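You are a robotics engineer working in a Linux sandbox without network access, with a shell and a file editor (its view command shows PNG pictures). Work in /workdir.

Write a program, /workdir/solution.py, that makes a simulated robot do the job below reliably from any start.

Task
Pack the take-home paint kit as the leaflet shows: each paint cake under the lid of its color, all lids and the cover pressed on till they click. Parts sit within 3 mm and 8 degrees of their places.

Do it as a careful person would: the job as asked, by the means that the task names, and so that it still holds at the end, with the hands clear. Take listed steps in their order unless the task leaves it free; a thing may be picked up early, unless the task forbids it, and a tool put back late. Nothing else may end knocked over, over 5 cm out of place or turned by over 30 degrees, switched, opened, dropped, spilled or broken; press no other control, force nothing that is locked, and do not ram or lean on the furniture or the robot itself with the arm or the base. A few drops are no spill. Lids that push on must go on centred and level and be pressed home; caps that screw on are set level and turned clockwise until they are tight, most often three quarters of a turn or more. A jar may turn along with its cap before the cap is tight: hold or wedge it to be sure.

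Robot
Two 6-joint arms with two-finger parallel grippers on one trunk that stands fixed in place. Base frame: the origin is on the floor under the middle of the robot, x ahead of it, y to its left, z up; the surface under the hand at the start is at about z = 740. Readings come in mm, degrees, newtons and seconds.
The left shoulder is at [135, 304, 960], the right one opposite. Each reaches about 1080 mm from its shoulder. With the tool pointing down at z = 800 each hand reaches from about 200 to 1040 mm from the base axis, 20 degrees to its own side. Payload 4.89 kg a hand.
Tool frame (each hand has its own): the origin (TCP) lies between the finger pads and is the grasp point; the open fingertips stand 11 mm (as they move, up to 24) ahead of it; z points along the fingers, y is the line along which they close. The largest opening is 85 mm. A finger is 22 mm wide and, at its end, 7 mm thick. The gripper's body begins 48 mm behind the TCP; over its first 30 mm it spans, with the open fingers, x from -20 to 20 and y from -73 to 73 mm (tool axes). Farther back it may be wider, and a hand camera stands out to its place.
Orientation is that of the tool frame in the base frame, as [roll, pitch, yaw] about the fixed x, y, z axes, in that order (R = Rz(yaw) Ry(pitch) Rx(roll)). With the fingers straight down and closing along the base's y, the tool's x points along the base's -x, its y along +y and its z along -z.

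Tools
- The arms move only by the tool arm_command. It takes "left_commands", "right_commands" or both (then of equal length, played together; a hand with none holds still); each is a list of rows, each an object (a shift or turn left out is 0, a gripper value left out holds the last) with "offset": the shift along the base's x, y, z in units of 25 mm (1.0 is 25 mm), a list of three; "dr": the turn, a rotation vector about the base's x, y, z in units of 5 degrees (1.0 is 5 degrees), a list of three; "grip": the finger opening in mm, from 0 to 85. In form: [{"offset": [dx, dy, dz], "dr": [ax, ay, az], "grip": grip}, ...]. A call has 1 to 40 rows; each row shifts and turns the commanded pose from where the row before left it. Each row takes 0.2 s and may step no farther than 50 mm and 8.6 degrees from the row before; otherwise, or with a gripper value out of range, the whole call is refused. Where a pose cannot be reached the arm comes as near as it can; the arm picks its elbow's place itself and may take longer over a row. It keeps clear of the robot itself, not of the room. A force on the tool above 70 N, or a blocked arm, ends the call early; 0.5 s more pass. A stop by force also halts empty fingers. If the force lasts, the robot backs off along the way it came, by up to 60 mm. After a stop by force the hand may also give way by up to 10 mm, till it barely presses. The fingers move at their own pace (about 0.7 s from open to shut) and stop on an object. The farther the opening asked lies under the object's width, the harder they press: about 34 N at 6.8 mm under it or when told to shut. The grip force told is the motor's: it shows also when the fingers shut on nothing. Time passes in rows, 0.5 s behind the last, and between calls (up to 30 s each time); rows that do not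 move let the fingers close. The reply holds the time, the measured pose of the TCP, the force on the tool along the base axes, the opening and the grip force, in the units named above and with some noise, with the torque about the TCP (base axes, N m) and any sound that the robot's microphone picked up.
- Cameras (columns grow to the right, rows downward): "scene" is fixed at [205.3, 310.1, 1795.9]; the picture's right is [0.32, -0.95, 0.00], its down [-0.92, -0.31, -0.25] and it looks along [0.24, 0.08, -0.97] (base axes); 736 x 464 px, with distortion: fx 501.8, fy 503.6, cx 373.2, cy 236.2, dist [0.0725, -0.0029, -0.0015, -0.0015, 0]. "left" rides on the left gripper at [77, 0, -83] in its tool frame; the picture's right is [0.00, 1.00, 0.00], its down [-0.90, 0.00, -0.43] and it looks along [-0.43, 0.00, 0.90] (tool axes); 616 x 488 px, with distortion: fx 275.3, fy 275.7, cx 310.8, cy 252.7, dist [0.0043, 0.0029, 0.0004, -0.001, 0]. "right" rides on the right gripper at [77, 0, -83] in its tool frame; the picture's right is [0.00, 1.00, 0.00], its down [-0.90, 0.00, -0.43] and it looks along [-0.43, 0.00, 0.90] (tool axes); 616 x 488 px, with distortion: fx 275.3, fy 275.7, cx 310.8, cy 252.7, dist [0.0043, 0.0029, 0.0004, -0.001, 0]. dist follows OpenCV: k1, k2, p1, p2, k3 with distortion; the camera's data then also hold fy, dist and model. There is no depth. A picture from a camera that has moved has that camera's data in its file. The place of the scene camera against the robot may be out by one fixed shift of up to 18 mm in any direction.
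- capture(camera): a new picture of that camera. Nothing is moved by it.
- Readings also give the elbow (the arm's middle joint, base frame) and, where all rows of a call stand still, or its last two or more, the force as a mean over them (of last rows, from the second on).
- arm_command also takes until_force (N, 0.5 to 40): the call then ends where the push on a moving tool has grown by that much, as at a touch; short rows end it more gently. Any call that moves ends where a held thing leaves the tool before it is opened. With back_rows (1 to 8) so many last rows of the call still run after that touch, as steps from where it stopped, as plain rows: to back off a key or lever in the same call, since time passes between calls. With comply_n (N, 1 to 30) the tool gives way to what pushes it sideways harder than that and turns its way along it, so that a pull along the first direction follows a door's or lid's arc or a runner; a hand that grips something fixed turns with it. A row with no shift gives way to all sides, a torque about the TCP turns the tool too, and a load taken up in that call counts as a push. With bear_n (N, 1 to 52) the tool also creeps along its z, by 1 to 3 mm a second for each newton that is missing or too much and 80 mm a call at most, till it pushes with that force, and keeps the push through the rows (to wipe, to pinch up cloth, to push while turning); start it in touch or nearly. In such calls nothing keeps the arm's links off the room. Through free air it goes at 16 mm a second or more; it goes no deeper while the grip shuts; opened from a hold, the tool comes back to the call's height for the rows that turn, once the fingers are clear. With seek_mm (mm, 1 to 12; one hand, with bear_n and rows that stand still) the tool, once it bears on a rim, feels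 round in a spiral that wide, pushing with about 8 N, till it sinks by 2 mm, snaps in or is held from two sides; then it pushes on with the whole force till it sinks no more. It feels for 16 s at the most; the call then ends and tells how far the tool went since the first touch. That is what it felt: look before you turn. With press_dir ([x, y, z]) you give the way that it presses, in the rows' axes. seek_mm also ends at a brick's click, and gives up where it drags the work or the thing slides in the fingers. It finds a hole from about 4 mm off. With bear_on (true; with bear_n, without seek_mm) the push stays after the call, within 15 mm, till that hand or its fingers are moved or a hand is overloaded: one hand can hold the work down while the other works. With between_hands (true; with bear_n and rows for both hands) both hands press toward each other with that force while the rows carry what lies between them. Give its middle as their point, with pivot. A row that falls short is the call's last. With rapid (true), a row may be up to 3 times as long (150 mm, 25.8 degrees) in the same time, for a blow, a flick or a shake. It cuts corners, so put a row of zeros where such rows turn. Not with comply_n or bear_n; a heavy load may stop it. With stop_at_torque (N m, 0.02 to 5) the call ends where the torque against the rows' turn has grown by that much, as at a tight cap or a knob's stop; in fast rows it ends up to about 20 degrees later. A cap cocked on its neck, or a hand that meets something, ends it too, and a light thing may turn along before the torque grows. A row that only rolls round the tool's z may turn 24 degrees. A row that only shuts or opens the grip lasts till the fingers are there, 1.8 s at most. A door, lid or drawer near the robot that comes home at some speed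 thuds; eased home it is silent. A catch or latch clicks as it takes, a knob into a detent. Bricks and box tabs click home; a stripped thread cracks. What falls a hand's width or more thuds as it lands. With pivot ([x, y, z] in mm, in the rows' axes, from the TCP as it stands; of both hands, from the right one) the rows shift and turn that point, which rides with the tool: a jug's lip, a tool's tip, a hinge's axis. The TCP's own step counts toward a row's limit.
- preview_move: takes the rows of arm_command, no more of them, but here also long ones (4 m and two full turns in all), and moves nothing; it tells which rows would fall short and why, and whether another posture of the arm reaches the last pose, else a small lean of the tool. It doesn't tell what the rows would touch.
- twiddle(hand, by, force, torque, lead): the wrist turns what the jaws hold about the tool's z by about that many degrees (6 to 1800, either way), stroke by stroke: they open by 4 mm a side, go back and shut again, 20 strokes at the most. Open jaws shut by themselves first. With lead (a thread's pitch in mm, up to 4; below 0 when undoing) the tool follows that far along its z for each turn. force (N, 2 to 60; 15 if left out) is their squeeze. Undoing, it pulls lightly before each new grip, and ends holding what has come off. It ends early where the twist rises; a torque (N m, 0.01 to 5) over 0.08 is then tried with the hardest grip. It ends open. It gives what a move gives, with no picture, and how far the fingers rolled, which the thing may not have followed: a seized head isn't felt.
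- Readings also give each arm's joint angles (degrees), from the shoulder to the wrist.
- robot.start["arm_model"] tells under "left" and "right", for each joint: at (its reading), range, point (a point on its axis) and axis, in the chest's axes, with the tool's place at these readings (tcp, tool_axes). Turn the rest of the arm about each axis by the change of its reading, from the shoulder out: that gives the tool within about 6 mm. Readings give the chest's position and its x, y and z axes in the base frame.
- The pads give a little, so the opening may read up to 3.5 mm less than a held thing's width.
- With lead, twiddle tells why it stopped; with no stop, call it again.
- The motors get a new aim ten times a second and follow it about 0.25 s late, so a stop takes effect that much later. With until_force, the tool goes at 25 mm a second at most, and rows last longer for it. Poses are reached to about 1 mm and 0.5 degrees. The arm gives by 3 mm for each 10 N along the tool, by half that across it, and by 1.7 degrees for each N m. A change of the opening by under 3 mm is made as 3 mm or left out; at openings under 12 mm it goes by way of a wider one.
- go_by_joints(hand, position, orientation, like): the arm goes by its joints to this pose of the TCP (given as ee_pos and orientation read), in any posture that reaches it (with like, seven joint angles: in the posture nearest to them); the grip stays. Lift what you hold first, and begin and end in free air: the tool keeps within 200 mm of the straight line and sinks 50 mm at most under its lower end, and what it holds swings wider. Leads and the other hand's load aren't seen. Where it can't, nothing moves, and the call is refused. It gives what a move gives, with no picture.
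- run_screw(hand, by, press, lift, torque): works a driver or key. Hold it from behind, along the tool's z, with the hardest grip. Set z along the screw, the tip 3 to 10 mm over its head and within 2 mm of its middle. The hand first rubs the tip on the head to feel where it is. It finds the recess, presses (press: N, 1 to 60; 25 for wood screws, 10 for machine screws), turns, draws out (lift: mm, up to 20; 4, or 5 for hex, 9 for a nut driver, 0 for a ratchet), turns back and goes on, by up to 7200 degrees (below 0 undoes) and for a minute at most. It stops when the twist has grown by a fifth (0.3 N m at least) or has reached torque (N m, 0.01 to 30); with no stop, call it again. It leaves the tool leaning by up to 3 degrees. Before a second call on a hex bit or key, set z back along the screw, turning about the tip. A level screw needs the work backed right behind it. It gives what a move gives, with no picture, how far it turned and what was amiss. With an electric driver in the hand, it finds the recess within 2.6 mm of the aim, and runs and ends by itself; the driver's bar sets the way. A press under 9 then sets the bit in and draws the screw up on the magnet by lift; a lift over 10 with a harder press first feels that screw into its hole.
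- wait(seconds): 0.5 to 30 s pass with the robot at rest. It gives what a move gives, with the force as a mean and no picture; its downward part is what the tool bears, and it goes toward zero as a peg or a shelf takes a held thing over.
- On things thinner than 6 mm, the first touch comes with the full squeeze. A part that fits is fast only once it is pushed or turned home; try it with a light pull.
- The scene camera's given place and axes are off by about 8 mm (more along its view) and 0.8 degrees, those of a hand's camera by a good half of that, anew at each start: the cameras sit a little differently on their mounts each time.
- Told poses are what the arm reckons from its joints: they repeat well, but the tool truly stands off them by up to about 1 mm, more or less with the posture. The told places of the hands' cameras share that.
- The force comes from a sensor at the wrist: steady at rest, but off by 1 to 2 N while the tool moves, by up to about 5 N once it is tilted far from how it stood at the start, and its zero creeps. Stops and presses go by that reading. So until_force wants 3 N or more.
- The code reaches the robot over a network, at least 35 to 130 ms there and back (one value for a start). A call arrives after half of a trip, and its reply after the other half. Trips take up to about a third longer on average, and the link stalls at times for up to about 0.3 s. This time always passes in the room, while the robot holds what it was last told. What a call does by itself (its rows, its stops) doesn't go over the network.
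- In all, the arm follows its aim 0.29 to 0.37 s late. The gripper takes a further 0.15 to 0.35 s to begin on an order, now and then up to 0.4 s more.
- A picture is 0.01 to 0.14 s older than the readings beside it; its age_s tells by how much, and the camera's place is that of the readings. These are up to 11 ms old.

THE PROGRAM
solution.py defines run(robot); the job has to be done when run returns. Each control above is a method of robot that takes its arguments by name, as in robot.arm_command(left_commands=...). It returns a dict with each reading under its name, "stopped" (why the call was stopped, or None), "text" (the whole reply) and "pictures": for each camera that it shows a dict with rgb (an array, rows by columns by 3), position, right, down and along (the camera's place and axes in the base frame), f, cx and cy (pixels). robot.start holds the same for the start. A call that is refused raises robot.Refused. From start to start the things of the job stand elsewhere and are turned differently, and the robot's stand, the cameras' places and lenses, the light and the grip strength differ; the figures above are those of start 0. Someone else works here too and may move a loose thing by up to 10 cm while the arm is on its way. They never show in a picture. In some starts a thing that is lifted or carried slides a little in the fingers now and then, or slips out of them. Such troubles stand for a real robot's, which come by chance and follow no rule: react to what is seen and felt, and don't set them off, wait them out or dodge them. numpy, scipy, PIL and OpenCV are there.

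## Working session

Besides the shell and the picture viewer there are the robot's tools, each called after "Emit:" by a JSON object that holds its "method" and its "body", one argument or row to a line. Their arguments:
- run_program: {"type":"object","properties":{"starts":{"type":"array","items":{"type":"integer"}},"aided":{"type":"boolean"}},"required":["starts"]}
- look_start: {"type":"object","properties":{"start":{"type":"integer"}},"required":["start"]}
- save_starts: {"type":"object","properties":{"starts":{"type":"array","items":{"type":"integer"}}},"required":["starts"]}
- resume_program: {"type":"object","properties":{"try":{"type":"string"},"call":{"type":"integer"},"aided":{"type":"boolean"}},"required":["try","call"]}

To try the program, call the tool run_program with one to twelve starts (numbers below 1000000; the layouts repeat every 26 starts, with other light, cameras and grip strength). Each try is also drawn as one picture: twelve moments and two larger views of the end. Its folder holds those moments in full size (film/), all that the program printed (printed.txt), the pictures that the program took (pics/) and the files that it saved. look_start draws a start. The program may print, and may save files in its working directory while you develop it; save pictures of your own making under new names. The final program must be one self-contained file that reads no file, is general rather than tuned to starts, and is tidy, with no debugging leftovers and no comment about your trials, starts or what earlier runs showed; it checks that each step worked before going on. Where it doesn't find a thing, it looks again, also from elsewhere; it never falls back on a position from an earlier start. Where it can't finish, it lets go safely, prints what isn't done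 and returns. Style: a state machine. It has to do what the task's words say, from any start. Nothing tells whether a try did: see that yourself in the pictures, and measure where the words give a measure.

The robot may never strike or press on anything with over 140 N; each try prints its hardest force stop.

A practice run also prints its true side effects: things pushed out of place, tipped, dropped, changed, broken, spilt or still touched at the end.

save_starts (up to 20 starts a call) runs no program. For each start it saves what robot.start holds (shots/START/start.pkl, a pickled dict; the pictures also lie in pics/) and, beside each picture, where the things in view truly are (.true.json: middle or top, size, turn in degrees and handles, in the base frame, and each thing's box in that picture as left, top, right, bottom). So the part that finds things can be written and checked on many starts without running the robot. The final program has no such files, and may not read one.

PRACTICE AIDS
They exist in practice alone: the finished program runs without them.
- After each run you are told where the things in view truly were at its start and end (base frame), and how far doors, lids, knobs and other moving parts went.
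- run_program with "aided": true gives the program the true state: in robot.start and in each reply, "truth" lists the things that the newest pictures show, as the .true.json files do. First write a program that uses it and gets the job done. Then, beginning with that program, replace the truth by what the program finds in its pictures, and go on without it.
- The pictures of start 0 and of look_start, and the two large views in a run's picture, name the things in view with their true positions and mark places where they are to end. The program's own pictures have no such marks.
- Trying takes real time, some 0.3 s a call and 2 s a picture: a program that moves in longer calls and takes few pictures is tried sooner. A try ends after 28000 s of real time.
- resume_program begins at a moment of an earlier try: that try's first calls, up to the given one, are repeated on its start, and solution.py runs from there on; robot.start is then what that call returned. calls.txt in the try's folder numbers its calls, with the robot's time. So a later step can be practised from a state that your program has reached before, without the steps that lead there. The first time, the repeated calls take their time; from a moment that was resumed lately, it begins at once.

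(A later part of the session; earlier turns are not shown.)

```bash
cd /workdir && cat src/e_fit.py src/f_plan.py
```

```text
# ----------------------------------------------------------- finding the parts

def likeness(colours, name, slack=0):
    """How much white-balanced colours (rows, columns, 3) look like a named one, from 0 to 1."""
    hue, saturation, value = np.moveaxis(cv2.cvtColor(colours.astype(np.float32), cv2.COLOR_RGB2HSV), -1, 0)
    middle, tolerance, least, most = COLOURS[name]
    ramps = [(tolerance + slack + 4 - abs((hue - middle + 180) % 360 - 180)) / 5, (saturation - least) / 0.1 + 0.5,
             (most + slack / 40 - saturation) / 0.06 + 0.5, (value - (110 if name == "white" else 28)) / 15]
    return np.clip(ramps, 0, 1).prod(0)


def outline(view, part, piece, at, tray):
    """Visible points of a piece's outline, in the base frame, and its outward normals in the picture."""
    pixels = view.project(place(at, piece.points)).astype(np.float32)
    ring = cv2.convexHull(pixels, returnPoints=False).ravel()
    sides = pixels[np.roll(ring, -1)] - pixels[ring]
    run = np.cumsum(length(sides))
    count = int(np.clip(run[-1] / 3, 4, 64))
    marks = (np.arange(count) + 0.5) * run[-1] / count
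    side = np.searchsorted(run, marks)
    share = ((run[side] - marks) / length(sides[side]))[:, None]
    points = share * piece.points[ring[side]] + (1 - share) * piece.points[np.roll(ring, -1)[side]]
    eye = (origin(view.camera) - origin(at)) @ at[:3, :3]
    seen = np.ones(count, bool)
    for other in part.pieces:
        if other is not piece and other.opaque:
            seen &= ~other.hides(points, eye)
            if other.colour == piece.colour:  # no edge shows in front of the same colour
                seen &= ~other.hides(2 * points - eye, points)
    points = place(at, points)
    if tray is not None:
        sunk, eye = (place(np.linalg.inv(tray), p) for p in (points, origin(view.camera)[None]))
        crossing = sunk + (eye - sunk) * sunk[:, 2:] / (sunk[:, 2:] - eye[:, 2:])
        seen &= (sunk[:, 2] > 1) | in_cut_out(crossing) | (abs(crossing[:, :2]) > TRAY_HALF).any(1)
    return points[seen], unit(sides[side[seen]][:, ::-1] * (1, -1))


def part_marks(view, part, at, reach, hidden, tray):
    """For points on a part's outline: how its pose moves them, where the edge lies, how clear it is."""
    found = [np.zeros((0, 8))]
    steps = np.arange(-reach - 2, reach + 2.1, 0.5)
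    for piece in part.pieces:
        points, normals = outline(view, part, piece, at, tray) if piece.colour else ((), ())
        if not len(points):
            continue
        pixels = view.project(points[:, None] + np.vstack([np.zeros(3), 0.1 * np.eye(3)]))
        slopes = np.sum((pixels[:, 1:] - pixels[:, :1]) * normals[:, None], -1) * 10
        probes = pixels[:, :1] + steps[:, None] * normals[:, None]
        colours = sample(view.balanced, probes)
        alike = likeness(colours, piece.colour, 3)
        total = colours.sum(-1, keepdims=True) + 300
        shade = np.concatenate([colours / total, 0.1 * np.log(total)], -1)
        change = length(shade[:, 6:-2] - shade[:, 2:-6]) / 0.055
        gate = np.maximum(alike[:, :-8], alike[:, 1:-7]) * (1 - 0.85 * alike[:, 8:])
        nearness = 1 - 0.3 * (steps[4:-4] / reach) ** 2
        rough, clarity = peaks(np.minimum(change, 0.7 + 0.3 * np.sqrt(change)) * gate * nearness, steps[4:-4])
        offset, _ = peaks(change * (abs(steps[4:-4] - rough[:, None]) < 1.3), steps[4:-4])
        marks = np.column_stack([slopes, np.radians(np.cross(points - origin(at), slopes)), offset, clarity.clip(0, 1)])
        found.append(marks[sample(hidden, probes[:, abs(steps) <= 2], 1).max(1) < 0.5])
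    return np.concatenate(found)


def fit_part(part, sights, start, doubt, reaches, tray=None):
    """Refine a part's pose on (view, hidden mask) pairs; returns it and the share of the outline that agrees.

    doubt tells how far the start may be off: six spreads or their covariance.
    With tray, what is sunk in it does not count.
    """
    doubt = np.asarray(doubt, float)
    trust = np.diag(doubt**-2) if doubt.ndim == 1 else np.linalg.inv(doubt)
    at = start
    for reach in reaches:
        marks = np.concatenate([part_marks(view, part, at, reach, hidden, tray) for view, hidden in sights])
        slopes, offsets, clarity = marks[:, :6], marks[:, 6], marks[:, 7]
        step, drift = np.zeros(6), gap(start, at)
        for scale in np.geomspace(reach, reach / 4, 5):
            weighted = slopes.T * clarity / (1 + ((slopes @ step - offsets) / scale) ** 2)
            step = np.linalg.solve(weighted @ slopes + trust, weighted @ offsets - trust @ drift)
        at = nudged(at, step)
    agree = np.minimum(1, 3 * clarity) * np.exp(-((slopes @ step - offsets) / 1.0) ** 2)
    return at, agree.sum() / (len(agree) + 8)


def fit_expected(part, sights, start, doubts, tray=None):
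    """Fit a part that is expected at start, with three ever wider doubts.

    The farther a fit lets the part stray, the better it has to agree to be chosen.
    """
    fits = [fit_part(part, sights, start, doubt, (14, 9, 5, 3, 2, 2)[skip:], tray) for doubt, skip in zip(doubts, (2, 0, 0))]
    return fits[np.argmax([agreement - handicap for (_, agreement), handicap in zip(fits, (0, 0.06, 0.16))])]


def hollow_vote(view, hidden, part, at):
    """Above 0 if the rim of a recess shows at the part's hollow end, below 0 if that end is plain."""
    radius, z = part.hollow
    facing = np.sign(z) * unit(origin(view.camera) - origin(at @ pose(z * Z))) @ at[:3, 2]
    spokes = rings(*[(radius + r, z) for r in np.arange(-4, 3.1, 0.25)], sides=120)
    pixels = view.project(place(at, spokes)).reshape(-1, 120, 2)
    seen = sample(hidden, pixels, 1).reshape(-1, 24, 5).max((0, 2)) < 0.5
    if facing < 0.4 or seen.sum() < 8:
        return 0
    colours = sample(view.rgb * view.lens.gain.astype(np.float32), pixels).reshape(-1, 24, 5, 3).mean(2) + 4
    glow = np.log(colours.max(-1) / np.median(colours[:8].max(-1), 0))
    own = np.where(length(unit(colours) - np.median(unit(colours[:8]), (0, 1))) < 0.1, glow, -1)
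    rim = np.max([own[8 + k:21 + k] for k in range(2, 8)], 0)
    groove = (np.minimum(rim, 0) - glow[8:21]).max(0).clip(0)
    return np.clip(groove[seen].mean() / 0.035 - 1, -1, 1.5) * facing * seen.mean()


def right_way_round(part, sights, at):
    """The pose, or the one with the ends swapped if the pictures speak for that."""
    ways = [at, part.reversed(at)]
    votes = [sum(hollow_vote(*sight, part, way) for sight in sights) for way in ways] if part.hollow else (0, 0)
    return ways[int(votes[1] > votes[0] + 0.1)]


def stances(part):
    """Turns in which a part may be found: at rest, or leaning on an edge."""
    found = []
    for up in part.stances:
        span = 360 / (part.fold or 360) if abs(up[2]) > 0.5 else 360
        found += [turned(Z, yaw) @ swung(up, Z) for yaw in np.arange(0, span, 15 if part.long else 30)]
    if not part.long:
        spins = (0, 30, 60) if part.fold else (0,)
        found += [turned(Z, yaw) @ turned(X, 32) @ turned(Z, spin) for yaw in range(0, 360, 60) for spin in spins]
    return found


def levelled(part, at, within):
    """The pose turned into the nearest stance, or None if none is that near."""
    up = at[2, :3]
    sides = [X, Y, -X, -Y] if part.fold else [unit(up * (1, 1, 0) + 1e-6 * X)]
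    nearest = min([Z, -Z] + sides, key=lambda way: angle(way, up))
    return at @ swung(nearest, up) if angle(nearest, up) < within else None


class Survey:
    """Pictures of the table, searched for parts."""

    CELL = 3.0

    def __init__(self, views, tray, leaflet, packed):
        self.tray, self.leaflet = tray, np.concatenate(leaflet)
        self.ground = Terrain([place(tray, piece) for piece in FIXTURES], tray[2, 3] + TABLE)
        self.known = [place(tray, stand) for stand in STANDS] + packed
        self.sights = [(view, view.hidden(self.known)) for view in views]
        self.levels = {}

    @staticmethod
    def merit(view, hidden, points):
        """How well a picture shows the points: the nearer and steeper, the better."""
        rays = origin(view.camera) - points
        seen = sample(hidden, view.project(points), 1) < 0.5
        return seen * (300 / length(rays).clip(170)) ** 2 * unit(rays)[..., 2].clip(0) ** 2

    def level(self, height):
        """A grid at some height over the ground, and each picture's colours and weights on it."""
        if height not in self.levels:
            xs, ys = np.arange(-275, 260, self.CELL), np.arange(-560, 560, self.CELL)
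            cells = place(self.tray, np.stack(np.meshgrid(xs, ys, [0.0], indexing="ij"), -1)[:, :, 0])
            cells[..., 2] = cv2.GaussianBlur(self.ground.height(cells), None, 4) + height
            colours = [sample(view.balanced, view.project(cells)) for view, _ in self.sights]
            weights = [self.merit(view, view.hidden(self.known + [self.leaflet]), cells) for view, _ in self.sights]
            self.levels[height] = cells, colours, weights / (np.sum(weights, 0) + 0.01)
        return self.levels[height]

    def spots(self, part):
        """Places on the ground where the colours suit a part, best first."""
        height = 57 if part.name == "cover" else 12
        cells, colours, weights = self.level(height)

        def votes(colour, spread):
            alike = sum(w * likeness(c, colour) for w, c in zip(weights, colours))
            return cv2.GaussianBlur(alike, None, spread / self.CELL)

        main, *others = dict.fromkeys(piece.colour for piece in part.pieces if piece.colour)
        score = votes(main, 18) if part.long else votes(main, 8) - votes(main, 20)
        if part.at is not None:
            score *= 1 + 2 * (length(cells - origin(part.at)) < 110)
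        if main == "wood" and others:
            score *= np.minimum(1, 0.25 + 12 * sum(votes(colour, 14) for colour in others))
        tops = np.argwhere((score == cv2.dilate(score, np.ones((7, 7)))) & (score > 0.04))
        return [cells[i, j] - height * Z for i, j in sorted(tops, key=lambda top: -score[tuple(top)])]

    def best_sights(self, point, count=4):
        around = point + box((-12, 12), (-12, 12), (0, 0), 12)
        merits = np.array([self.merit(view, hidden, around) for view, hidden in self.sights])
        merits = merits.min(1) + 0.3 * merits.mean(1)
        return [self.sights[i] for i in np.argsort(-merits)[:count] if merits[i] > max(0.03, 0.1 * merits.max())]

    def refine(self, part, at):
        """Fit a part near a pose; one that seems to rest flat is taken to do so."""
        sights = self.best_sights(place(at, part.points).mean(0) + 10 * Z)
        if not sights:
            return at, 0
        at, agreement = fit_part(part, sights, at, (9, 9, 9, 30, 30, 30), (6, 4, 2, 2))
        sunk = at[2, 3] - part.depth(at) < self.ground.level - 6
        agreement *= not sunk
        flat = levelled(part, at, 14)
        if flat is not None:
            ground = self.ground.height(place(flat, 0.7 * part.points)).max()
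            flat[2, 3] = ground + part.depth(flat)
            if abs(flat[2, 3] - at[2, 3]) < 5 or sunk:
                rest = fit_part(part, sights, flat, (9, 9, 0.01, 0.01, 0.01, 30), (4, 2, 2))
                if rest[1] > 0.8 * agreement:
                    return rest[0], max(rest[1], agreement)
        return at, agreement

    def locate(self, part, others):
        """The best (pose, agreement) for a part, away from others of its colour."""
        best = (None, 0)
        taken = [origin(other.at) for other in others if other.colour == part.colour]
        free = [spot for spot in self.spots(part) if all(length((spot - point)[:2]) > 16 for point in taken)]
        for spot in free[:5]:
            sights = self.best_sights(spot + 12 * Z, 3)
            fits = []
            for turn in stances(part) if sights else ():
                middle = turn[:3, :3] @ part.pieces[0].points.mean(0) * (part.long, part.long, 0)
                start = shifted(turn, spot - middle + part.depth(turn) * Z)
                fits.append(fit_part(part, sights, start, (6, 6, 4, 12, 12, 12), (11, 6, 3)))
            for at, _ in sorted(fits, key=lambda fit: -fit[1])[:3]:
                fit = self.refine(part, at)
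                other = [self.refine(part, part.reversed(fit[0]))] if abs(fit[0][2, 2]) < 0.7 else []
                best = max(best, fit, *other, key=lambda fit: fit[1])
            if best[1] > 0.7:
                break
        return best


# ------------------------------------------------------------ planning a move

HOVER = 45.0  # how far from a grasp the straight approach begins
CLEARANCE = 1.2  # the least room under the fingertips


@dataclass
class Move:
    """How an arm takes a part from one pose to another."""
    cost: float
    arm: Arm
    part: Part
    width: float
    grasp: np.ndarray  # the tool in the part's frame
    source: np.ndarray
    opening: float
    target: np.ndarray
    release: float
    final: bool = False  # whether the target is the part's place in the tray


@lru_cache(None)
def grasps(part, hold):
    """Tool poses, in the part's frame, that hold it well, and how much speaks against each."""
    face = np.unique(box(hold.xs, (0, 0), hold.zs, 1.0), axis=0)
    hand = np.concatenate([pad_points(hold.width + 3), pad_points(hold.width + 18), hand_points(hold.width)])
    asides = (0, -4, 4, -8, 8) + (-15, 15, -24, 24) * int(part.long)
    aside, depth = np.array(list(product(asides, (3, 4, 5, 6, 7, 8, 9, 10.5, 12, 14, 16, 19, 22, 26)))).T
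    found, costs = [], []
    for lean in turned(Y, np.arange(-180, 180, 7.5)) @ DOWN:
        x, _, z = (face @ lean[:3, :3]).T
        tips = np.outer(x.mean() + aside, X) + np.outer(z.min() + depth, Z)
        inside = np.minimum(11 - abs(x - tips[:, :1]), tips[:, 2:] - z)
        share = (inside > 1.2) / (inside > 1.2).sum(1, keepdims=True).clip(1)
        middle = share @ face
        extent = np.sqrt(12 * abs(share @ (face**2).sum(1) - (middle**2).sum(1)))
        tools = turned(Z, hold.spin) @ lean @ pose(tips - tip_depth(hold.width) * Z)
        good = (extent > 3.5) & (inside.max(1) > 2.9)
        points = place(tools, hand)
        for piece in part.pieces:
            beyond = np.maximum(piece.points.min(0) - points, points - piece.points.max(0))
            good &= beyond.max(-1).min(-1) > CLEARANCE
        found.append(tools[good])
        costs.append(12 / extent[good] + 5 / inside.max(1)[good] + 0.04 * length(middle[good]))
    return np.concatenate(found), np.concatenate(costs)


def withdrawn(tools, distance):
    """Tool poses moved as nearly upward as they can be while the pads stay in their planes."""
    closing = tools[..., :3, 1]
    return shifted(tools, distance * unit(Z - closing * closing[..., 2:]))


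def stations(arm, tools, width, gaps, terrain):
    """How much speaks against each tool pose (inf if unusable), and how wide the fingers open there."""
    shape, tools = tools.shape[:-2], tools.reshape(-1, 4, 4)
    tilt, incline = angle(tools[:, :3, 2], -Z), abs(angle(tools[:, :3, 1], Z) - 90)
    tips = box((-11, 11), (-width / 2 - 7, width / 2 + 7), (tip_depth(width),) * 2)[::2]
    live = np.flatnonzero((tilt < 68) & (incline < 35))
    live = live[terrain.headroom(place(tools[live], tips), 1) > CLEARANCE]
    costs, openings = np.full(len(tools), np.inf), np.zeros(len(tools))
    for some in np.array_split(live, 1 + len(live) // 3000) if len(live) else ():
        some = some[arm.reaches(tools[some]) & arm.reaches(withdrawn(tools[some], HOVER + 15))]
        some = some[arm.clears(tools[some], terrain, width + gaps[0])]
        _, _, elbow, _, side, roll = arm.joints(tools[some]).T
        posture = ((tilt[some] / 35) ** 2 + (incline[some] / 14) ** 2 + (40 - elbow).clip(0) / 12
                   + (abs(side - 90) / 60) ** 2 + (roll / 170) ** 2 + (abs(roll) - 150).clip(0) / 8)
        for spare in gaps:
            pads = np.concatenate([pad_points(width), pad_points(width + spare)])
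            points = place(tools[some], pads)
            tight, fair, roomy = (terrain.headroom(points, margin) for margin in (1, 3, 6))
            free = (tight > CLEARANCE) & (terrain.headroom(place(withdrawn(tools[some], 20), pads), 2) > CLEARANCE)
            cost = posture + 2 * (fair < CLEARANCE) + 0.7 * (roomy < CLEARANCE) + 0.6 * (tight < 2.4) + gaps[0] / spare
            better = free & (cost < costs[some])
            costs[some[better]], openings[some[better]] = cost[better], width + spare
    return costs.reshape(shape), openings.reshape(shape)


def best_move(arm, part, targets, terrain):
    """The cheapest way for an arm to take a part to one of the targets, or None."""
    at = part.at
    if not part.fold and abs(at[2, 2]) < 0.999:
        at = at @ turned(Z, heading(at[2, :3]))  # so that its y lies level
    sources, moves = at @ part.spins(), []
    for hold in part.holds if len(targets) else ():
        tools, costs = grasps(part, hold)
        picks, openings = stations(arm, sources[:, None] @ tools, hold.width, (17, 9), terrain)
        good = np.flatnonzero(np.isfinite(picks.min(0)))
        puts, releases = stations(arm, targets[:, None] @ tools[good], hold.width, (9, 4), terrain)
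        total = costs[good] + picks.min(0)[good] + puts.min(0)
        if np.isfinite(total).any():
            k = total.argmin()
            i, j = picks[:, good[k]].argmin(), puts[:, k].argmin()
            moves.append(Move(total[k], arm, part, hold.width, tools[good[k]], sources[i], openings[i, good[k]],
                              targets[j], releases[j, k]))
    return cheapest(moves)


def fingertips_on(arm, point, terrain):
    """The best tool pose that puts the shut fingertips on a point."""
    leans = np.arange(-52.5, 53, 7.5)
    tips = turned(Y, leans) @ DOWN @ pose(np.outer(np.sign(leans), 11 * X) - tip_depth(0) * Z)
    tools = (pose(point, np.outer(np.arange(0, 360, 15), Z))[:, None] @ tips).reshape(-1, 4, 4)
    costs = stations(arm, tools, 0, (2,), terrain)[0] + length(gap(arm.tool, tools)[:, 3:]) / 60
    if np.isinf(costs).all():
        raise Setback("the fingers cannot get at it")
    return tools[costs.argmin()]


def pull_nearer(arm, part, terrain):
    """The free shift along the board that brings a part that lies far out nearest to the arm, or None."""
    out = (origin(part.at) - arm.base) * (1, 1, 0)
    pulls = np.concatenate([far * compass(heading(-out) + np.arange(-60, 61, 15)) for far in (20, 35, 50)])
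    ways = shifted(part.at, np.multiply.outer((0.4, 0.7, 1), pulls))
    free = terrain.headroom(place(ways, part.shell), 6).min(0) > -3
    gains = free * (length(out) - length(out + pulls))
    return pulls[gains.argmax()] if length(out) > 1000 and gains.max() > 15 else None


def cheapest(moves):
    return min(filter(None, moves), key=lambda move: move.cost, default=None)


def resting_places(part, up, tray, terrain, arms):
    """Poses of a part on the roomiest free spots of the board that all these arms reach."""
    cells = np.array(list(product(np.arange(*BOARD_X, 22), np.arange(*BOARD_Y, 22), [BOARD])))
    turns = (turned(Z, np.arange(0, 360, 15))[:, None] @ swung(up, Z) @ turned(Z, [0, 180])).reshape(-1, 4, 4)
    spots = place(tray, cells)
    room = sum(terrain.height(spots, margin) < spots[:, 2] + 1 for margin in (30, 45, 60, 80, 105))
    far = np.max([length((spots - arm.base)[:, :2]) for arm in arms], 0)
    merit = room - abs(far - 680) / 150 - (far - 880).clip(0) / 15
    found = []
    while len(found) < 3 and merit.max() > -12:
        best = merit.argmax()
        poses = shifted(turns, cells[best] + part.depth(turns[0]) * Z)
        feet = place(poses, part.shell)
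        on_board = ((feet[..., :2] > (BOARD_X[0] + 6, BOARD_Y[0] + 6))
                    & (feet[..., :2] < (BOARD_X[1] - 6, BOARD_Y[1] - 6))).all((1, 2))
        good = on_board & (terrain.headroom(place(tray, feet), 15) > -1)
        if good.any():
            found.append(tray @ poses[good])
        merit[length(cells - cells[best]) < (70 if good.any() else 1)] = -np.inf
    return np.concatenate(found + [np.zeros((0, 4, 4))])
```

```bash
cd /workdir && cat src/g_job.py
```

```text
# ------------------------------------------------------------- the workplace

class Workplace:
    """The arms, and what is known of the things on the table."""

    def __init__(self, robot):
        readings = dict(robot.start)
        self.robot = robot
        self.arms = [Arm(robot, side, readings) for side in ("left", "right")]
        self.arm = self.home = self.arms[0]  # the working arm, and the one nearest to the tray
        self.tray = None
        self.leaflet = [piece + (145, 0, TABLE) for piece in leaflet_stand(320)]  # in the tray frame
        self.parts = kit()
        self.cover = self.parts[-1]

    def other(self, arm):
        return self.arms[arm is self.arms[0]]

    def goal(self, part):
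        return self.tray @ part.goal

    def placed(self, *without):
        """The parts whose place is known."""
        return [part for part in self.parts if part.at is not None and part not in without]

    def obstacles(self, arm, idle_hand, *without):
        """Convex pieces that an arm has to keep off."""
        column = rings((115, 0), (115, 1500), sides=12)
        pieces = [TRUNK] + [rings((85, 0), (85, 1050), sides=12) + a.base * (1, 1, 0) for a in self.arms]
        pieces.append(np.concatenate([column + end * (1, 1, 0) for end in (origin(idle_hand), self.other(arm).base)]))
        if self.tray is not None:
            pieces += [place(self.tray, piece) for piece in FIXTURES + STANDS + self.leaflet]
        return pieces + [hull for part in self.placed(*without) for hull in part.hulls(part.at)]

    def ground(self, arm, *without):
        """The terrain for picking up and putting down."""
        table = TABLE_Z if self.tray is None else origin(self.tray)[2] + TABLE
        return Terrain(self.obstacles(arm, self.other(arm).park, *without), table)

    def airway(self, arm, *without):
        """The terrain for travelling: it leaves room for things that are not yet seen or have been moved."""
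        level = 1010 if self.tray is None else 825 if self.cover.at is None else origin(self.tray)[2] + 22
        return Terrain(self.obstacles(arm, self.other(arm).tool, *without), level)

    def adopt(self, tray):
        """Go over to another estimate of the tray's pose, and take the parts along."""
        for part in self.placed():
            part.at = tray @ np.linalg.inv(self.tray) @ part.at
        self.tray = tray

    def park(self, arm):
        if length(gap(arm.tool, arm.park)) > 10:
            arm.travel(arm.park, self.airway(arm))

    def take_over(self, arm):
        """Make this the working arm, with the other one out of its way."""
        self.park(self.other(arm))
        self.arm = arm
        if arm.tray is not None:
            self.adopt(arm.tray)

    def outward(self, point):
        return heading(point - self.arm.base)

    def views(self, stops):
        """Pictures from the working arm, for each (point, distance, facing, slant) that it can get to."""
        terrain, views = self.airway(self.arm), []
        self.arm.grip = WIDE
        for point, distance, facing, slant in stops:
            tool = self.arm.vantage(point, distance, facing, terrain, slant)
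            if tool is not None:
                self.arm.travel(tool, terrain)
                views.append(self.arm.look())
        return views

    def overviews(self):
        """Ever more pictures of the table, from ever more places."""
        yield [View(picture, Lens()) for picture in self.robot.start["pictures"].values()]
        for arm in self.arms:
            self.park(arm)
        yield [View(self.robot.capture(camera="scene")["pictures"]["scene"], Lens())]
        for arm, (x, y) in product(self.arms, [(520, 500), (750, 100), (750, 500), (500, 100)]):
            self.take_over(arm)
            point = place(arm.mirror, np.array([[x, y, TABLE_Z]]))[0]
            yield self.views([(point, 420, self.outward(point), 0)])

    def tray_views(self):
        centre = origin(self.tray)
        facing = self.outward(centre)
        stops = [(-80, 250, 0, 0), (0, 190, -80, 0), (0, 220, -150, 0), (0, 160, 0, 0), (0, 220, 0, 25),
                 (0, 190, 80, 0), (0, 220, 150, 0), (80, 250, 0, 0)]
        return self.views([(centre + aside * compass(facing + 90), distance, facing + swing, slant)
                           for aside, distance, swing, slant in stops])

    def table_views(self, x, distance):
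        """Pictures along the board and back, on a line at x in the tray frame."""
        points = place(self.tray, np.array([[x, y, BOARD] for y in (-330, -110, 110, 330)]))
        along = heading(self.tray[:3, 1])
        return self.views([(point, distance, along, 0) for point in points]
                          + [(point, distance, along + 180, 0) for point in points[::-1]])

    def close_views(self, part):
        """Pictures of a part from three sides, two of which face along its axis."""
        axis = part.at[:3, 2] if abs(part.at[2, 2]) < 0.97 else part.at[:3, 1]
        centre = origin(part.at)
        across = min(heading(axis) + np.array([-90, 90]), key=lambda way: angle(compass(way), centre - self.arm.base))
        return self.views([(centre, 165, across + swing, 25) for swing in (-90, 0, 90)])

    def search(self, views):
        if not views:
            raise Setback("the camera cannot get near it")
        return Survey(views, self.tray, [place(self.tray, piece) for piece in self.leaflet],
                      [hull for part in self.parts if part.done for hull in part.hulls(part.at)])

    def sight(self, view, part, at):
        """A picture with a mask of the things that hide a part or look like it."""
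        eye = origin(view.camera)
        others = [other for other in self.placed(part, self.cover) if other.colour == part.colour
                  or length(origin(other.at) - eye) < length(origin(at) - eye) - 5]
        stands = [place(self.tray, stand) for stand in STANDS]
        return view, view.hidden(stands + [hull for other in others for hull in other.hulls(other.at)])

    def buried(self, part):
        """Whether another loose part lies on this one."""
        higher = [hull for other in self.placed(part) if not other.done and other.at[2, 3] > part.at[2, 3] + 3
                  for hull in other.hulls(other.at)]
        return Terrain(higher, 0).height(place(part.at, 0.7 * part.shell)).max() > 0

    def direct_move(self, part, arm):
        """A move straight to the part's place in the tray, or None."""
        beneath = [other for other in self.parts if other.done and part.click and other.colour == part.colour]
        targets = shifted(self.goal(part), part.drop * Z) @ part.spins()
        move = best_move(arm, part, targets, self.ground(arm, part, *beneath))
        return move and replace(move, final=True)

    def side_move(self, part, arm):
        """A move to a free spot of the board, the right way up if that can be done, or None."""
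        terrain = self.ground(arm, part)
        for up, detour in zip(part.stances, (0, 12)):
            targets = resting_places(part, up, self.tray, terrain, {arm, self.home})
            move = best_move(arm, part, targets, terrain)
            if move:
                return replace(move, cost=move.cost + detour)
        return None

    def next_move(self, part):
        """The best move for a part or, if there is none, for a neighbour that is in the way."""
        moves = []
        options = [(self.direct_move, 0), (self.side_move, 12)] * (not self.buried(part))
        for (plan, detour), arm in product(options, (self.arm, self.other(self.arm))):
            extra = detour + (arm is not self.arm) * (2 if arm.lens.calibrated else 5)
            if not moves or cheapest(moves).cost > extra + 5:
                move = plan(part, arm)
                moves += [replace(move, cost=move.cost + extra)] if move else []
        if moves:
            return cheapest(moves)
        apart = {other: length(place(other.at, other.shell)[:, None] - place(part.at, part.shell)).min()
                 for other in self.placed(part) if not other.done}
        for other, arm in product(sorted(apart, key=apart.get), (self.arm, self.other(self.arm))):
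            move = apart[other] < 60 and not self.buried(other) and self.side_move(other, arm)
            if move:
                return move
        raise Setback("there is no way to take hold of it")
```

```bash
cd /workdir && cat src/h_states.py; cat tails/log.py lg.sh
```

```text
# ---------------------------------------------------------- the state machine

State = Enum("State", "FIND_TRAY CALIBRATE SURVEY CHOOSE FIND PLAN SLIDE AIM GRASP CARRY ALIGN INSERT "
                      "RELEASE VERIFY PRESS INSPECT RECOVER PUT_BACK DONE")

MOST_SETBACKS = 10  # for each part
SEEN = 0.4  # the least share of a part's outline that has to agree with a picture
SURE = 0.62


class Job(Workplace):
    """Each state is a method that does one step, checks it and names the next state."""

    def __init__(self, robot):
        super().__init__(robot)
        self.part = self.parts[0]
        self.move = None
        self.held = None  # the pose of the held part in the tool frame
        self.insertions = 0
        self.inspected = False

    def run(self):
        state, trouble = State.FIND_TRAY, None
        while state is not State.DONE:
            try:
                state = getattr(self, state.name.lower())()
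            except (Setback, self.robot.Refused) as setback:
                trouble = setback
                self.part.setbacks += 1
                state = State.RECOVER if self.part.setbacks <= MOST_SETBACKS else State.DONE
        self.finish(trouble)

    def find_tray(self):
        for views in filter(None, self.overviews()):
            matches = [spot_tray(view, np.array([650, 150]), 720, 4, np.arange(0, 360, 6)) for view in views]
            score, rough = max(matches, key=lambda match: match[0])
            if score < 0.7:
                continue
            self.home = min(self.arms, key=lambda arm: length(origin(rough) - arm.base))
            self.take_over(self.home)
            for view in self.views([(origin(rough), 380, self.outward(origin(rough)), 0)]):
                yaws = heading(rough[:3, 0]) + np.add.outer((0, 180), np.arange(-8, 9, 2)).ravel()
                score, tray = spot_tray(view, origin(rough), 220, 2, yaws)
                if score > 0.6:
                    tray, marks = fit_tray(view, tray, np.array([9, 9, 9, 1, 1, 3]), (4, 3, 2))
                    if len(marks[0]) > 0.55 * len(EDGE_POINTS):
                        self.tray = pose(np.append(origin(tray)[:2], TABLE_Z - TABLE), heading(tray[:3, 0]) * Z)
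                        return State.CALIBRATE
        raise Setback("the tray is not to be seen")

    def calibrate(self):
        arm, views = self.arm, self.tray_views()
        packed = [hull for part in self.parts if part.done for hull in part.hulls(part.at)]
        arm.tray, mount = fit_mount(views, self.tray, packed)
        arm.lens = Lens(mount, white_balance(views, arm.tray, mount), calibrated=True)
        self.adopt(arm.tray)
        other = self.other(arm)
        if not other.lens.calibrated and length((origin(self.tray) - other.base)[:2]) < 1000:
            self.take_over(other)
            return State.CALIBRATE
        return State.FIND if self.placed() else State.SURVEY

    def survey(self):
        self.take_over(self.home)
        loose, views = [part for part in self.parts if not part.done], []
        for x, distance in [(-30, 310), (-150, 260), (90, 260), (-30, 430)]:
            views += self.table_views(x, distance)
            foot = np.linalg.inv(self.tray) @ spot_leaflet(views, self.tray)
            self.leaflet = [place(foot, piece) for piece in leaflet_stand(LEAFLET_HALF)]
            survey = self.search(views)
            for part in loose:
                part.at = None
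            for part in loose:
                if part.stand is not None:
                    at, agreement = self.tray @ part.stand, SEEN
                else:
                    at, agreement = survey.locate(part, self.placed())
                part.at = at if agreement >= SEEN else None
                part.sure = agreement > SURE and at[2, 2] > 0.999
            if len(self.placed()) == len(self.parts):
                break
        if self.part.at is None:
            raise Setback("it is not to be seen")
        return State.CHOOSE

    def choose(self):
        left = [part for part in self.parts if not part.done]
        if not left:
            return State.DONE
        self.part = left[0]
        return State.INSPECT if len(left) == 1 and not self.inspected else State.FIND

    def find(self):
        """Look closely at a part unless it is known to stand upright on level ground."""
        part = self.part
        if part.at is None:
            return State.SURVEY
        if part.sure:
            return State.PLAN
        self.take_over(min((arm for arm in self.arms if arm.lens.calibrated),
                           key=lambda arm: max(900, length(origin(part.at) - arm.base)) + (arm is not self.arm)))
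        for _ in range(3):
            views = self.close_views(part)
            survey = self.search(views)
            at, agreement = max(survey.refine(part, part.at), survey.locate(part, self.placed(part)),
                                key=lambda fit: fit[1])
            if agreement < SEEN:
                break
            near = length(origin(at) - origin(part.at)) < 20 and (at[2, 2] > 0.97 or angle(at[:3, 2], part.at[:3, 2]) % 155 < 25)
            part.at = at
            if near:
                part.at, part.sure = right_way_round(part, survey.sights, at), True
                return State.PLAN
        part.at = part.stand = None
        raise Setback("it is no longer where it was")

    def plan(self):
        if self.part is self.cover and pull_nearer(self.arm, self.cover, self.ground(self.arm, self.cover)) is not None:
            return State.SLIDE
        move = self.next_move(self.part)
        if move.arm is not self.arm:
            self.take_over(move.arm)
            return State.PLAN if self.arm.lens.calibrated else State.CALIBRATE
        self.part, self.move = move.part, move
        return State.AIM if self.part.sure else State.FIND

    def hover(self, tool, terrain, load=None, asides=(0,)):
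        """Travel to the lowest free pose over a tool pose, if possible with a step aside for a better view."""
        for rise, aside in product(HOVER + np.array([0, 15, 35, 60]), asides):
            above = withdrawn(tool, rise)
            poses = np.array([above, shifted(above, -aside * unit(tool[:3, 0] * (1, 1, 0)))])
            if (self.arm.reaches(poses, 2) & self.arm.roams(poses, terrain, load)).all():
                return self.arm.travel(poses[1], terrain, load)
        raise Setback("there is no room above it")

    def touch(self, point):
        """Put the shut fingertips lightly on a point on top of the current part."""
        arm = self.arm
        tool = fingertips_on(arm, point, self.ground(arm, self.part))
        arm.grip = 0.0
        self.hover(tool, self.airway(arm))
        arm.go(shifted(tool, 8 * Z))
        if not arm.go(shifted(tool, -7 * Z), 2, until_force=4)["stopped"]:
            raise Setback("the fingers did not meet it")

    def slide(self):
        """Draw the cover nearer with the fingertips on its top."""
        part, arm = self.part, self.arm
        pull = pull_nearer(arm, part, self.ground(arm, part))
        self.touch(origin(part.at) + part.pieces[1].points[:, 2].max() * Z + 60 * unit(pull))
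        arm.send(np.tile(np.append(pull / 16, np.zeros(3)), (16, 1)), bear_n=5, press_dir=[0, 0, -1])
        arm.go(shifted(arm.tool, HOVER * Z))
        part.at, part.sure = shifted(part.at, 0.9 * pull), False
        return self.detour()

    def detour(self):
        """Count a move that did not bring the part to its place."""
        self.part.setbacks += 1
        if self.part.setbacks > MOST_SETBACKS:
            raise Setback("it cannot be brought to its place")
        return State.CHOOSE

    def aim(self):
        """Look at the part once more from right above it."""
        part, move = self.part, self.move
        self.arm.grip = move.opening
        self.hover(move.source @ move.grasp, self.airway(self.arm))
        sight = self.sight(self.arm.look(), part, move.source)
        doubt = (2, 2, 0.05, 0.05, 0.05, 3) if levelled(part, part.at, 0.5) is not None else (1, 1, 0.5, 1, 1, 1)
        at, agreement = fit_part(part, [sight], move.source, doubt, (6, 3, 2, 2))
        if part.stand is None and (agreement < SEEN or length(origin(at) - origin(move.source)) > 4):
            raise Setback("it is not where it was")
        if at[2, 2] > 0.7 and right_way_round(part, [sight], at) is not at:
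            part.at = part.reversed(at)
            return State.PLAN
        part.at = move.source = at
        return State.GRASP

    def grasp(self):
        part, move, arm = self.part, self.move, self.arm
        tool = move.source @ move.grasp
        near = withdrawn(tool, 28)
        stopped = arm.follow(np.concatenate([line(arm.tool, near, 5), line(near, tool, 5)]), until_force=5)["stopped"]
        if length(origin(tool) - origin(arm.tool)) > 3.5:
            raise Setback("the fingers met something")
        if stopped:
            arm.go(withdrawn(arm.tool, 1))
        held = np.linalg.inv(arm.tool) @ move.source
        held[1, 3] = 0  # the fingers centre it
        arm.set_grip(0)
        if abs(arm.opening - move.width + 0.5) > 2.2:
            raise Setback("the fingers did not close on it")
        self.held, self.insertions, part.stand = held, 0, None
        arm.clicked = False
        arm.go(withdrawn(arm.tool, HOVER), 20)
        return State.CARRY

    def carry(self):
        self.check_hold()
        load = place(self.held, self.part.shell)
        self.hover(self.move.target @ np.linalg.inv(self.held), self.airway(self.arm, self.part), load, (35, 0))
        self.check_hold()
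        return State.ALIGN

    def holding(self):
        return self.held is not None and self.arm.opening > 0.5 * self.move.width

    def check_hold(self):
        if not self.holding():
            raise Setback("it slipped out of the fingers")

    def align(self):
        """Measure in one picture both how the part sits in the hand and where its place is."""
        part, move, view = self.part, self.move, self.arm.look()
        axes = np.kron(np.eye(2), view.tool[:3, :3])
        firm, slid, twisted = (0.5, 0.7, 0.4, 1, 1, 1), (4, 0.7, 4, 1, 1, 1), (5, 1.5, 5, 5, 12, 5)
        doubts = [axes @ np.diag(np.square(doubt)) @ axes.T for doubt in (firm, slid, twisted)]
        expected = view.tool @ self.held
        at, agreement = fit_expected(part, [self.sight(view, part, expected)], expected, doubts)
        if agreement > SEEN:
            self.held = np.linalg.inv(view.tool) @ at
        elif move.final:
            raise Setback("it has shifted in the fingers")
        if move.final:
            hiding = part.hulls(at)[:1 if part is self.cover else None]
            hiding += [hull for other in self.placed(part, self.cover) for hull in other.hulls(other.at)]
            tray, _ = fit_tray(view, self.tray, np.array([1.5, 1.5, 0.25, 0.1, 0.1, 0.4]), (4, 2, 2), hiding)
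            seats = shifted(tray @ part.goal, part.drop * Z) @ part.spins()
            move.target = seats[length(gap(move.target, seats)[:, 3:]).argmin()]
        return State.INSERT

    def insert(self):
        """Lower the part until it touches, and check by the depth that it went in."""
        part, move, arm = self.part, self.move, self.arm
        seat = move.target @ np.linalg.inv(self.held)
        rim = (part.entry - part.drop) * move.final

        def height():
            return arm.tool[2, 3] - seat[2, 3]

        self.insertions += 1
        arm.go(shifted(seat, height() * Z))
        if not arm.go(shifted(seat, (rim + 4) * Z), 5, until_force=6)["stopped"]:
            if move.final and part.drop:
                for aside in np.outer((0, 1, -1, 2, -2), move.target[:3, 2]):
                    if aside.any():
                        arm.go(shifted(seat, aside + (rim + 4) * Z))
                    if not arm.go(shifted(seat, aside), 2, until_force=3.5)["stopped"] or height() < 1.5:
                        break
            else:
                arm.go(shifted(seat, -4 * Z), 2, until_force=5)
                if move.final and height() > rim / 2:
                    arm.send(np.zeros((3, 6)), bear_n=10, seek_mm=3, press_dir=[0, 0, -1])
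        self.check_hold()
        if height() < (rim / 2 if move.final else 15):
            return State.RELEASE
        arm.go(shifted(arm.tool, HOVER * Z), 20)
        if self.insertions > 3:
            raise Setback("it does not go in")
        return State.CARRY

    def release(self):
        part, move, arm = self.part, self.move, self.arm
        arm.set_grip(move.release)
        part.at, part.sure, self.held = shifted(move.target, -part.drop * move.final * Z), False, None
        arm.go(withdrawn(arm.tool, HOVER), 15)
        return State.VERIFY if move.final else self.detour()

    def in_place(self, part, views):
        """Whether pictures show a part in its place; if not, note where it seems to be."""
        sights = [self.sight(view, part, part.at) for view in views]
        doubts = (0.7, 0.7, 0.6, 1.5, 1.5, 1.5), (4, 4, 4, 1.5, 1.5, 1.5), (4, 4, 4, 12, 12, 12)
        at, agreement = fit_expected(part, sights, part.at, doubts, self.tray)
        at = right_way_round(part, sights, at)
        shift, turn = part.error(at, self.goal(part))
        if agreement > 0.3 and shift < 3 and turn < 8:
            return True
        part.at, part.sure = at, False
        return False

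    def verify(self):
        part = self.part
        if not (part.click and self.arm.clicked) and not self.in_place(part, [self.arm.look()]):
            part.at = self.goal(part)
            if not self.in_place(part, self.close_views(part)):
                raise Setback("it does not sit right")
        if part.click and not self.arm.clicked:
            return State.PRESS
        part.done = True
        return State.CHOOSE

    def press(self):
        """Press a lid or the cover home with the shut fingertips."""
        part, arm = self.part, self.arm
        self.touch(origin(part.at) + part.points[:, 2].max() * Z)
        for share in (0.7, 1):
            if not arm.clicked:
                arm.send(np.zeros((3, 6)), bear_n=share * part.click, press_dir=[0, 0, -1])
        arm.go(shifted(arm.tool, HOVER * Z))
        if not arm.clicked:
            raise Setback("it did not click")
        part.done = True
        return State.CHOOSE

    def inspect(self):
        """Before the cover goes on, see that all else is still in its place."""
        self.take_over(self.home)
        centre = origin(self.tray)
        views = self.views([(centre, 200, self.outward(centre) + swing, 0) for swing in (-70, 0, 70)])
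        for part in self.parts[:-1]:
            lidded = any(other.click and other.done and other.colour == part.colour for other in self.parts[:-1])
            if (part.click or not lidded) and not self.in_place(part, views):
                part.done = False
                part.setbacks += 1
        self.inspected = all(part.done for part in self.parts[:-1])
        return State.CHOOSE

    def recover(self):
        """Get the hand clear after a setback, and go on from what it holds."""
        part, arm = self.part, self.arm
        arm.send(np.zeros((3, 6)))
        if self.held is not None and not self.holding():
            part.at, self.held = arm.tool @ self.held, None
            part.at[2, 3] = self.ground(arm, part).height(origin(part.at)) + part.depth(part.at)
        if self.held is None and arm.grip == 0 and arm.opening > 2:
            arm.set_grip(arm.opening + 8)
        if arm.tool[2, 3] < TABLE_Z + 90:
            arm.go(withdrawn(arm.tool, HOVER), 15)
        part.sure = False
        if self.held is not None:
            return State.PUT_BACK
        if self.tray is None or not self.home.lens.calibrated:
            self.tray = None
            return State.FIND_TRAY
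        return State.FIND

    def put_back(self):
        """Aim the held part at a free spot, or else at where it came from."""
        part, move, arm = self.part, self.move, self.arm
        terrain = self.ground(arm, part)
        move.target, move.final, self.insertions = move.source, False, 0
        for up in part.stances[:2]:
            targets = resting_places(part, up, self.tray, terrain, [arm])
            costs, releases = stations(arm, targets @ np.linalg.inv(self.held), move.width, (9, 4), terrain)
            if np.isfinite(costs).any():
                move.target, move.release = targets[costs.argmin()], releases[costs.argmin()]
                break
        return State.CARRY

    def finish(self, trouble):
        """Let go of what is held, clear the hands and tell what is not done."""
        arm = self.arm
        with suppress(Setback, self.robot.Refused):
            if self.holding():
                arm.go(shifted(arm.tool, (TABLE_Z - arm.tool[2, 3]) * Z), 4, until_force=4)
            if arm.grip == 0:
                arm.set_grip(arm.opening + 8)
            if arm.tool[2, 3] < TABLE_Z + 90:
                arm.go(withdrawn(arm.tool, HOVER), 15)
            self.park(arm)
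        left = [part.name for part in self.parts if not part.done]
        if left:
            print(f"Stopped at the {self.part.name}: {trouble}. Not done: {', '.join(left)}.")
        else:
            print("The paint kit is packed.")


def run(robot):
    Job(robot).run()
import pickle,time,os,traceback
np.set_printoptions(suppress=True,linewidth=200,precision=1)
LOG=open('log.txt','w',buffering=1); REC=[]; N=[0]; G={}
def log(*a): print('%4d %5.0f'%(N[0],G['job'].arm.readings['t']),*a,file=LOG)
def _truth(part):
    T=G.get('truth') or []; T=T['things'] if isinstance(T,dict) else T
    T=[t for t in T if part.name.split()[-1] in t['name']]
    if not T or part.at is None: return ''
    t=min(T,key=lambda t:length(origin(part.at)-t['centre']))
    return 'TRUE d=%s tilt %d'%(origin(part.at)-t['centre'],t['tilt'])
_fe=fit_expected
def fit_expected(part,sights,start,doubts,tray=None):
    G['fits']=[]; r=_fe(part,sights,start,doubts,tray); F=G.pop('fits')
    R=np.kron(np.eye(2),sights[0][0].tool[:3,:3].T) if np.ndim(doubts[0])==2 else np.eye(6)
    log('     fit',part.name,' '.join('%.2f%s'%(f[1],'*'*(f is r)) for f in F),R@gap(start,r[0]))
    return r
_hv=hollow_vote
def hollow_vote(*a):
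    r=_hv(*a)
    if r: G.setdefault('votes',[]).append(round(float(r),1))
    return r
_rw=right_way_round
def right_way_round(part,sights,at):
    G['votes']=[]; r=_rw(part,sights,at)
    if part.hollow and (r is not at or at[2,2]<.7 or min(map(abs,G['votes']+[1]))<.4): log('     ends',part.name,G['votes'],'FLIP'*(r is not at))
    return r
_ft=fit_tray
def fit_tray(view,tray,doubt,reaches,cover=()):
    r=_ft(view,tray,doubt,reaches,cover)
    if G['state']=='align': log('     tray',len(r[1][0]),gap(tray,r[0]))
    return r
_fp=fit_part
def fit_part(part,sights,start,doubt,reaches,tray=None):
    r=_fp(part,sights,start,doubt,reaches,tray)
    if 'fits' in G: G['fits'].append(r)
    if G['state']=='aim': log('     aim %.2f'%r[1],gap(start,r[0]))
    return r
_loc=Survey.locate
def _locate(s,part,others):
    r=_loc(s,part,others); log('     locate',part.name,'%.2f'%r[1],*(() if r[0] is None else (origin(r[0]),'tilt %d'%angle(r[0][:3,2],Z)))); return r
Survey.locate=_locate
_look=Arm.look
def look(arm):
    v=_look(arm); j=G['job']
    REC.append(dict(n=N[0],side=arm.side,tool=v.tool,opening=v.opening,state=G['state'],part=j.part.name,at={p.name:p.at for p in j.parts},done=[p.name for p in j.parts if p.done],tray=j.tray,held=j.held,truth=G.get('truth'),lens=(arm.lens.mount,arm.lens.gain),leaflet=j.leaflet[0]))
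    return v
Arm.look=look
def _wrap(name):
    f=getattr(Job,name)
    def g(j):
        G['state']=name; t=time.time()
        try: r=f(j)
        except Exception as e:
            log('!!',name,j.part.name,repr(e)[:200]); G['notes'].append('%d %s %s: %s'%(N[0],name,j.part.name,str(e)[:70])); raise
        m=j.move; x=''
        if name=='plan' and r is State.AIM:
            a,b=m.source@m.grasp,m.target@m.grasp
            x='%s%s %.1f w%d tilt %d/%d inc %d open %d/%d el %d/%d'%(m.arm.side[0],'' if m.final else ' SIDE',m.cost,m.width,angle(a[:3,2],-Z),angle(b[:3,2],-Z),abs(angle(a[:3,1],Z)-90),m.opening-m.width,m.release-m.width,m.arm.joints(a)[2],m.arm.joints(b)[2])
            if not m.final: G['notes'].append('%d side %s'%(N[0],j.part.name))
        if name=='grasp': x='opening %.1f'%j.arm.opening
        if name=='insert':
            x='rest %s'%gap(m.target@np.linalg.inv(j.held),j.arm.tool)
            if r is State.CARRY: G['notes'].append('%d stuck %s'%(N[0],j.part.name))
        if name in('aim','verify') or (name=='find' and time.time()-t>1): x='at %s tilt %d '%(origin(j.part.at),angle(j.part.at[:3,2],Z))+_truth(j.part) if j.part.at is not None else ''
        if name=='calibrate': x='%s %s %.1f %s'%(j.arm.side,origin(j.tray),heading(j.tray[:3,0]),j.arm.lens.mount)
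        if x or name in('slide','recover','survey','inspect','put_back','press'): log(name,j.part.name,'->',r.name,x)
        return r
    setattr(Job,name,g)
for _s in State:
    if _s is not State.DONE: _wrap(_s.name.lower())
def run(robot):
    t0=time.time(); G['notes']=[]
    class R:
        def __getattr__(s,k):
            f=getattr(robot,k)
            if k in('start','Refused'): return f
            def g(**kw):
                r=f(**kw); N[0]+=1
                if 'seek_mm' in kw: G['notes'].append('seek '+G['job'].part.name); open('seek.txt','a').write('%d %s\n'%(N[0],r['text']))
                if r.get('truth'): G['truth']=r['truth']
                side=G['job'].arm.side
                if k=='arm_command' and (r['stopped'] or r.get('heard') or 'bear_n' in kw):
                    log('       ',{a:b for a,b in kw.items() if 'commands' not in a and a!='press_dir'},str(r['stopped'])[:130],r.get('heard',''),'z',r[side+'_ee_pos'][2],'F',r[side+'_wrist_force'],r['text'][:0])
                return r
            return g
    job=G['job']=Job(R())
    try: job.run()
    except Exception: traceback.print_exc(file=LOG); raise
    finally:
        pickle.dump(REC,open('views.pkl','wb'))
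        print('t',round(job.arm.readings['t']),'real',round(time.time()-t0),'; '.join(G['notes'])[:600])
#!/bin/bash
# lg.sh run from to
grep -E "^ *[0-9]+ +[0-9]+ " runs/$1/log.txt | awk -v a=$2 -v b=$3 '$1>=a && $1<=b' | sed -E "s/stopped in row [0-9]+ \((left|right) hand\): //; s/the force on the tool changed by as much as was asked[^z]* z /touch z /; s/; the commanded pose[^z]* z / z /; s/'until_force'/uf/; s/ +/ /g; s/\[ /[/g; s/ \]/]/g; s/ t: .*//" | cut -c1-170
```

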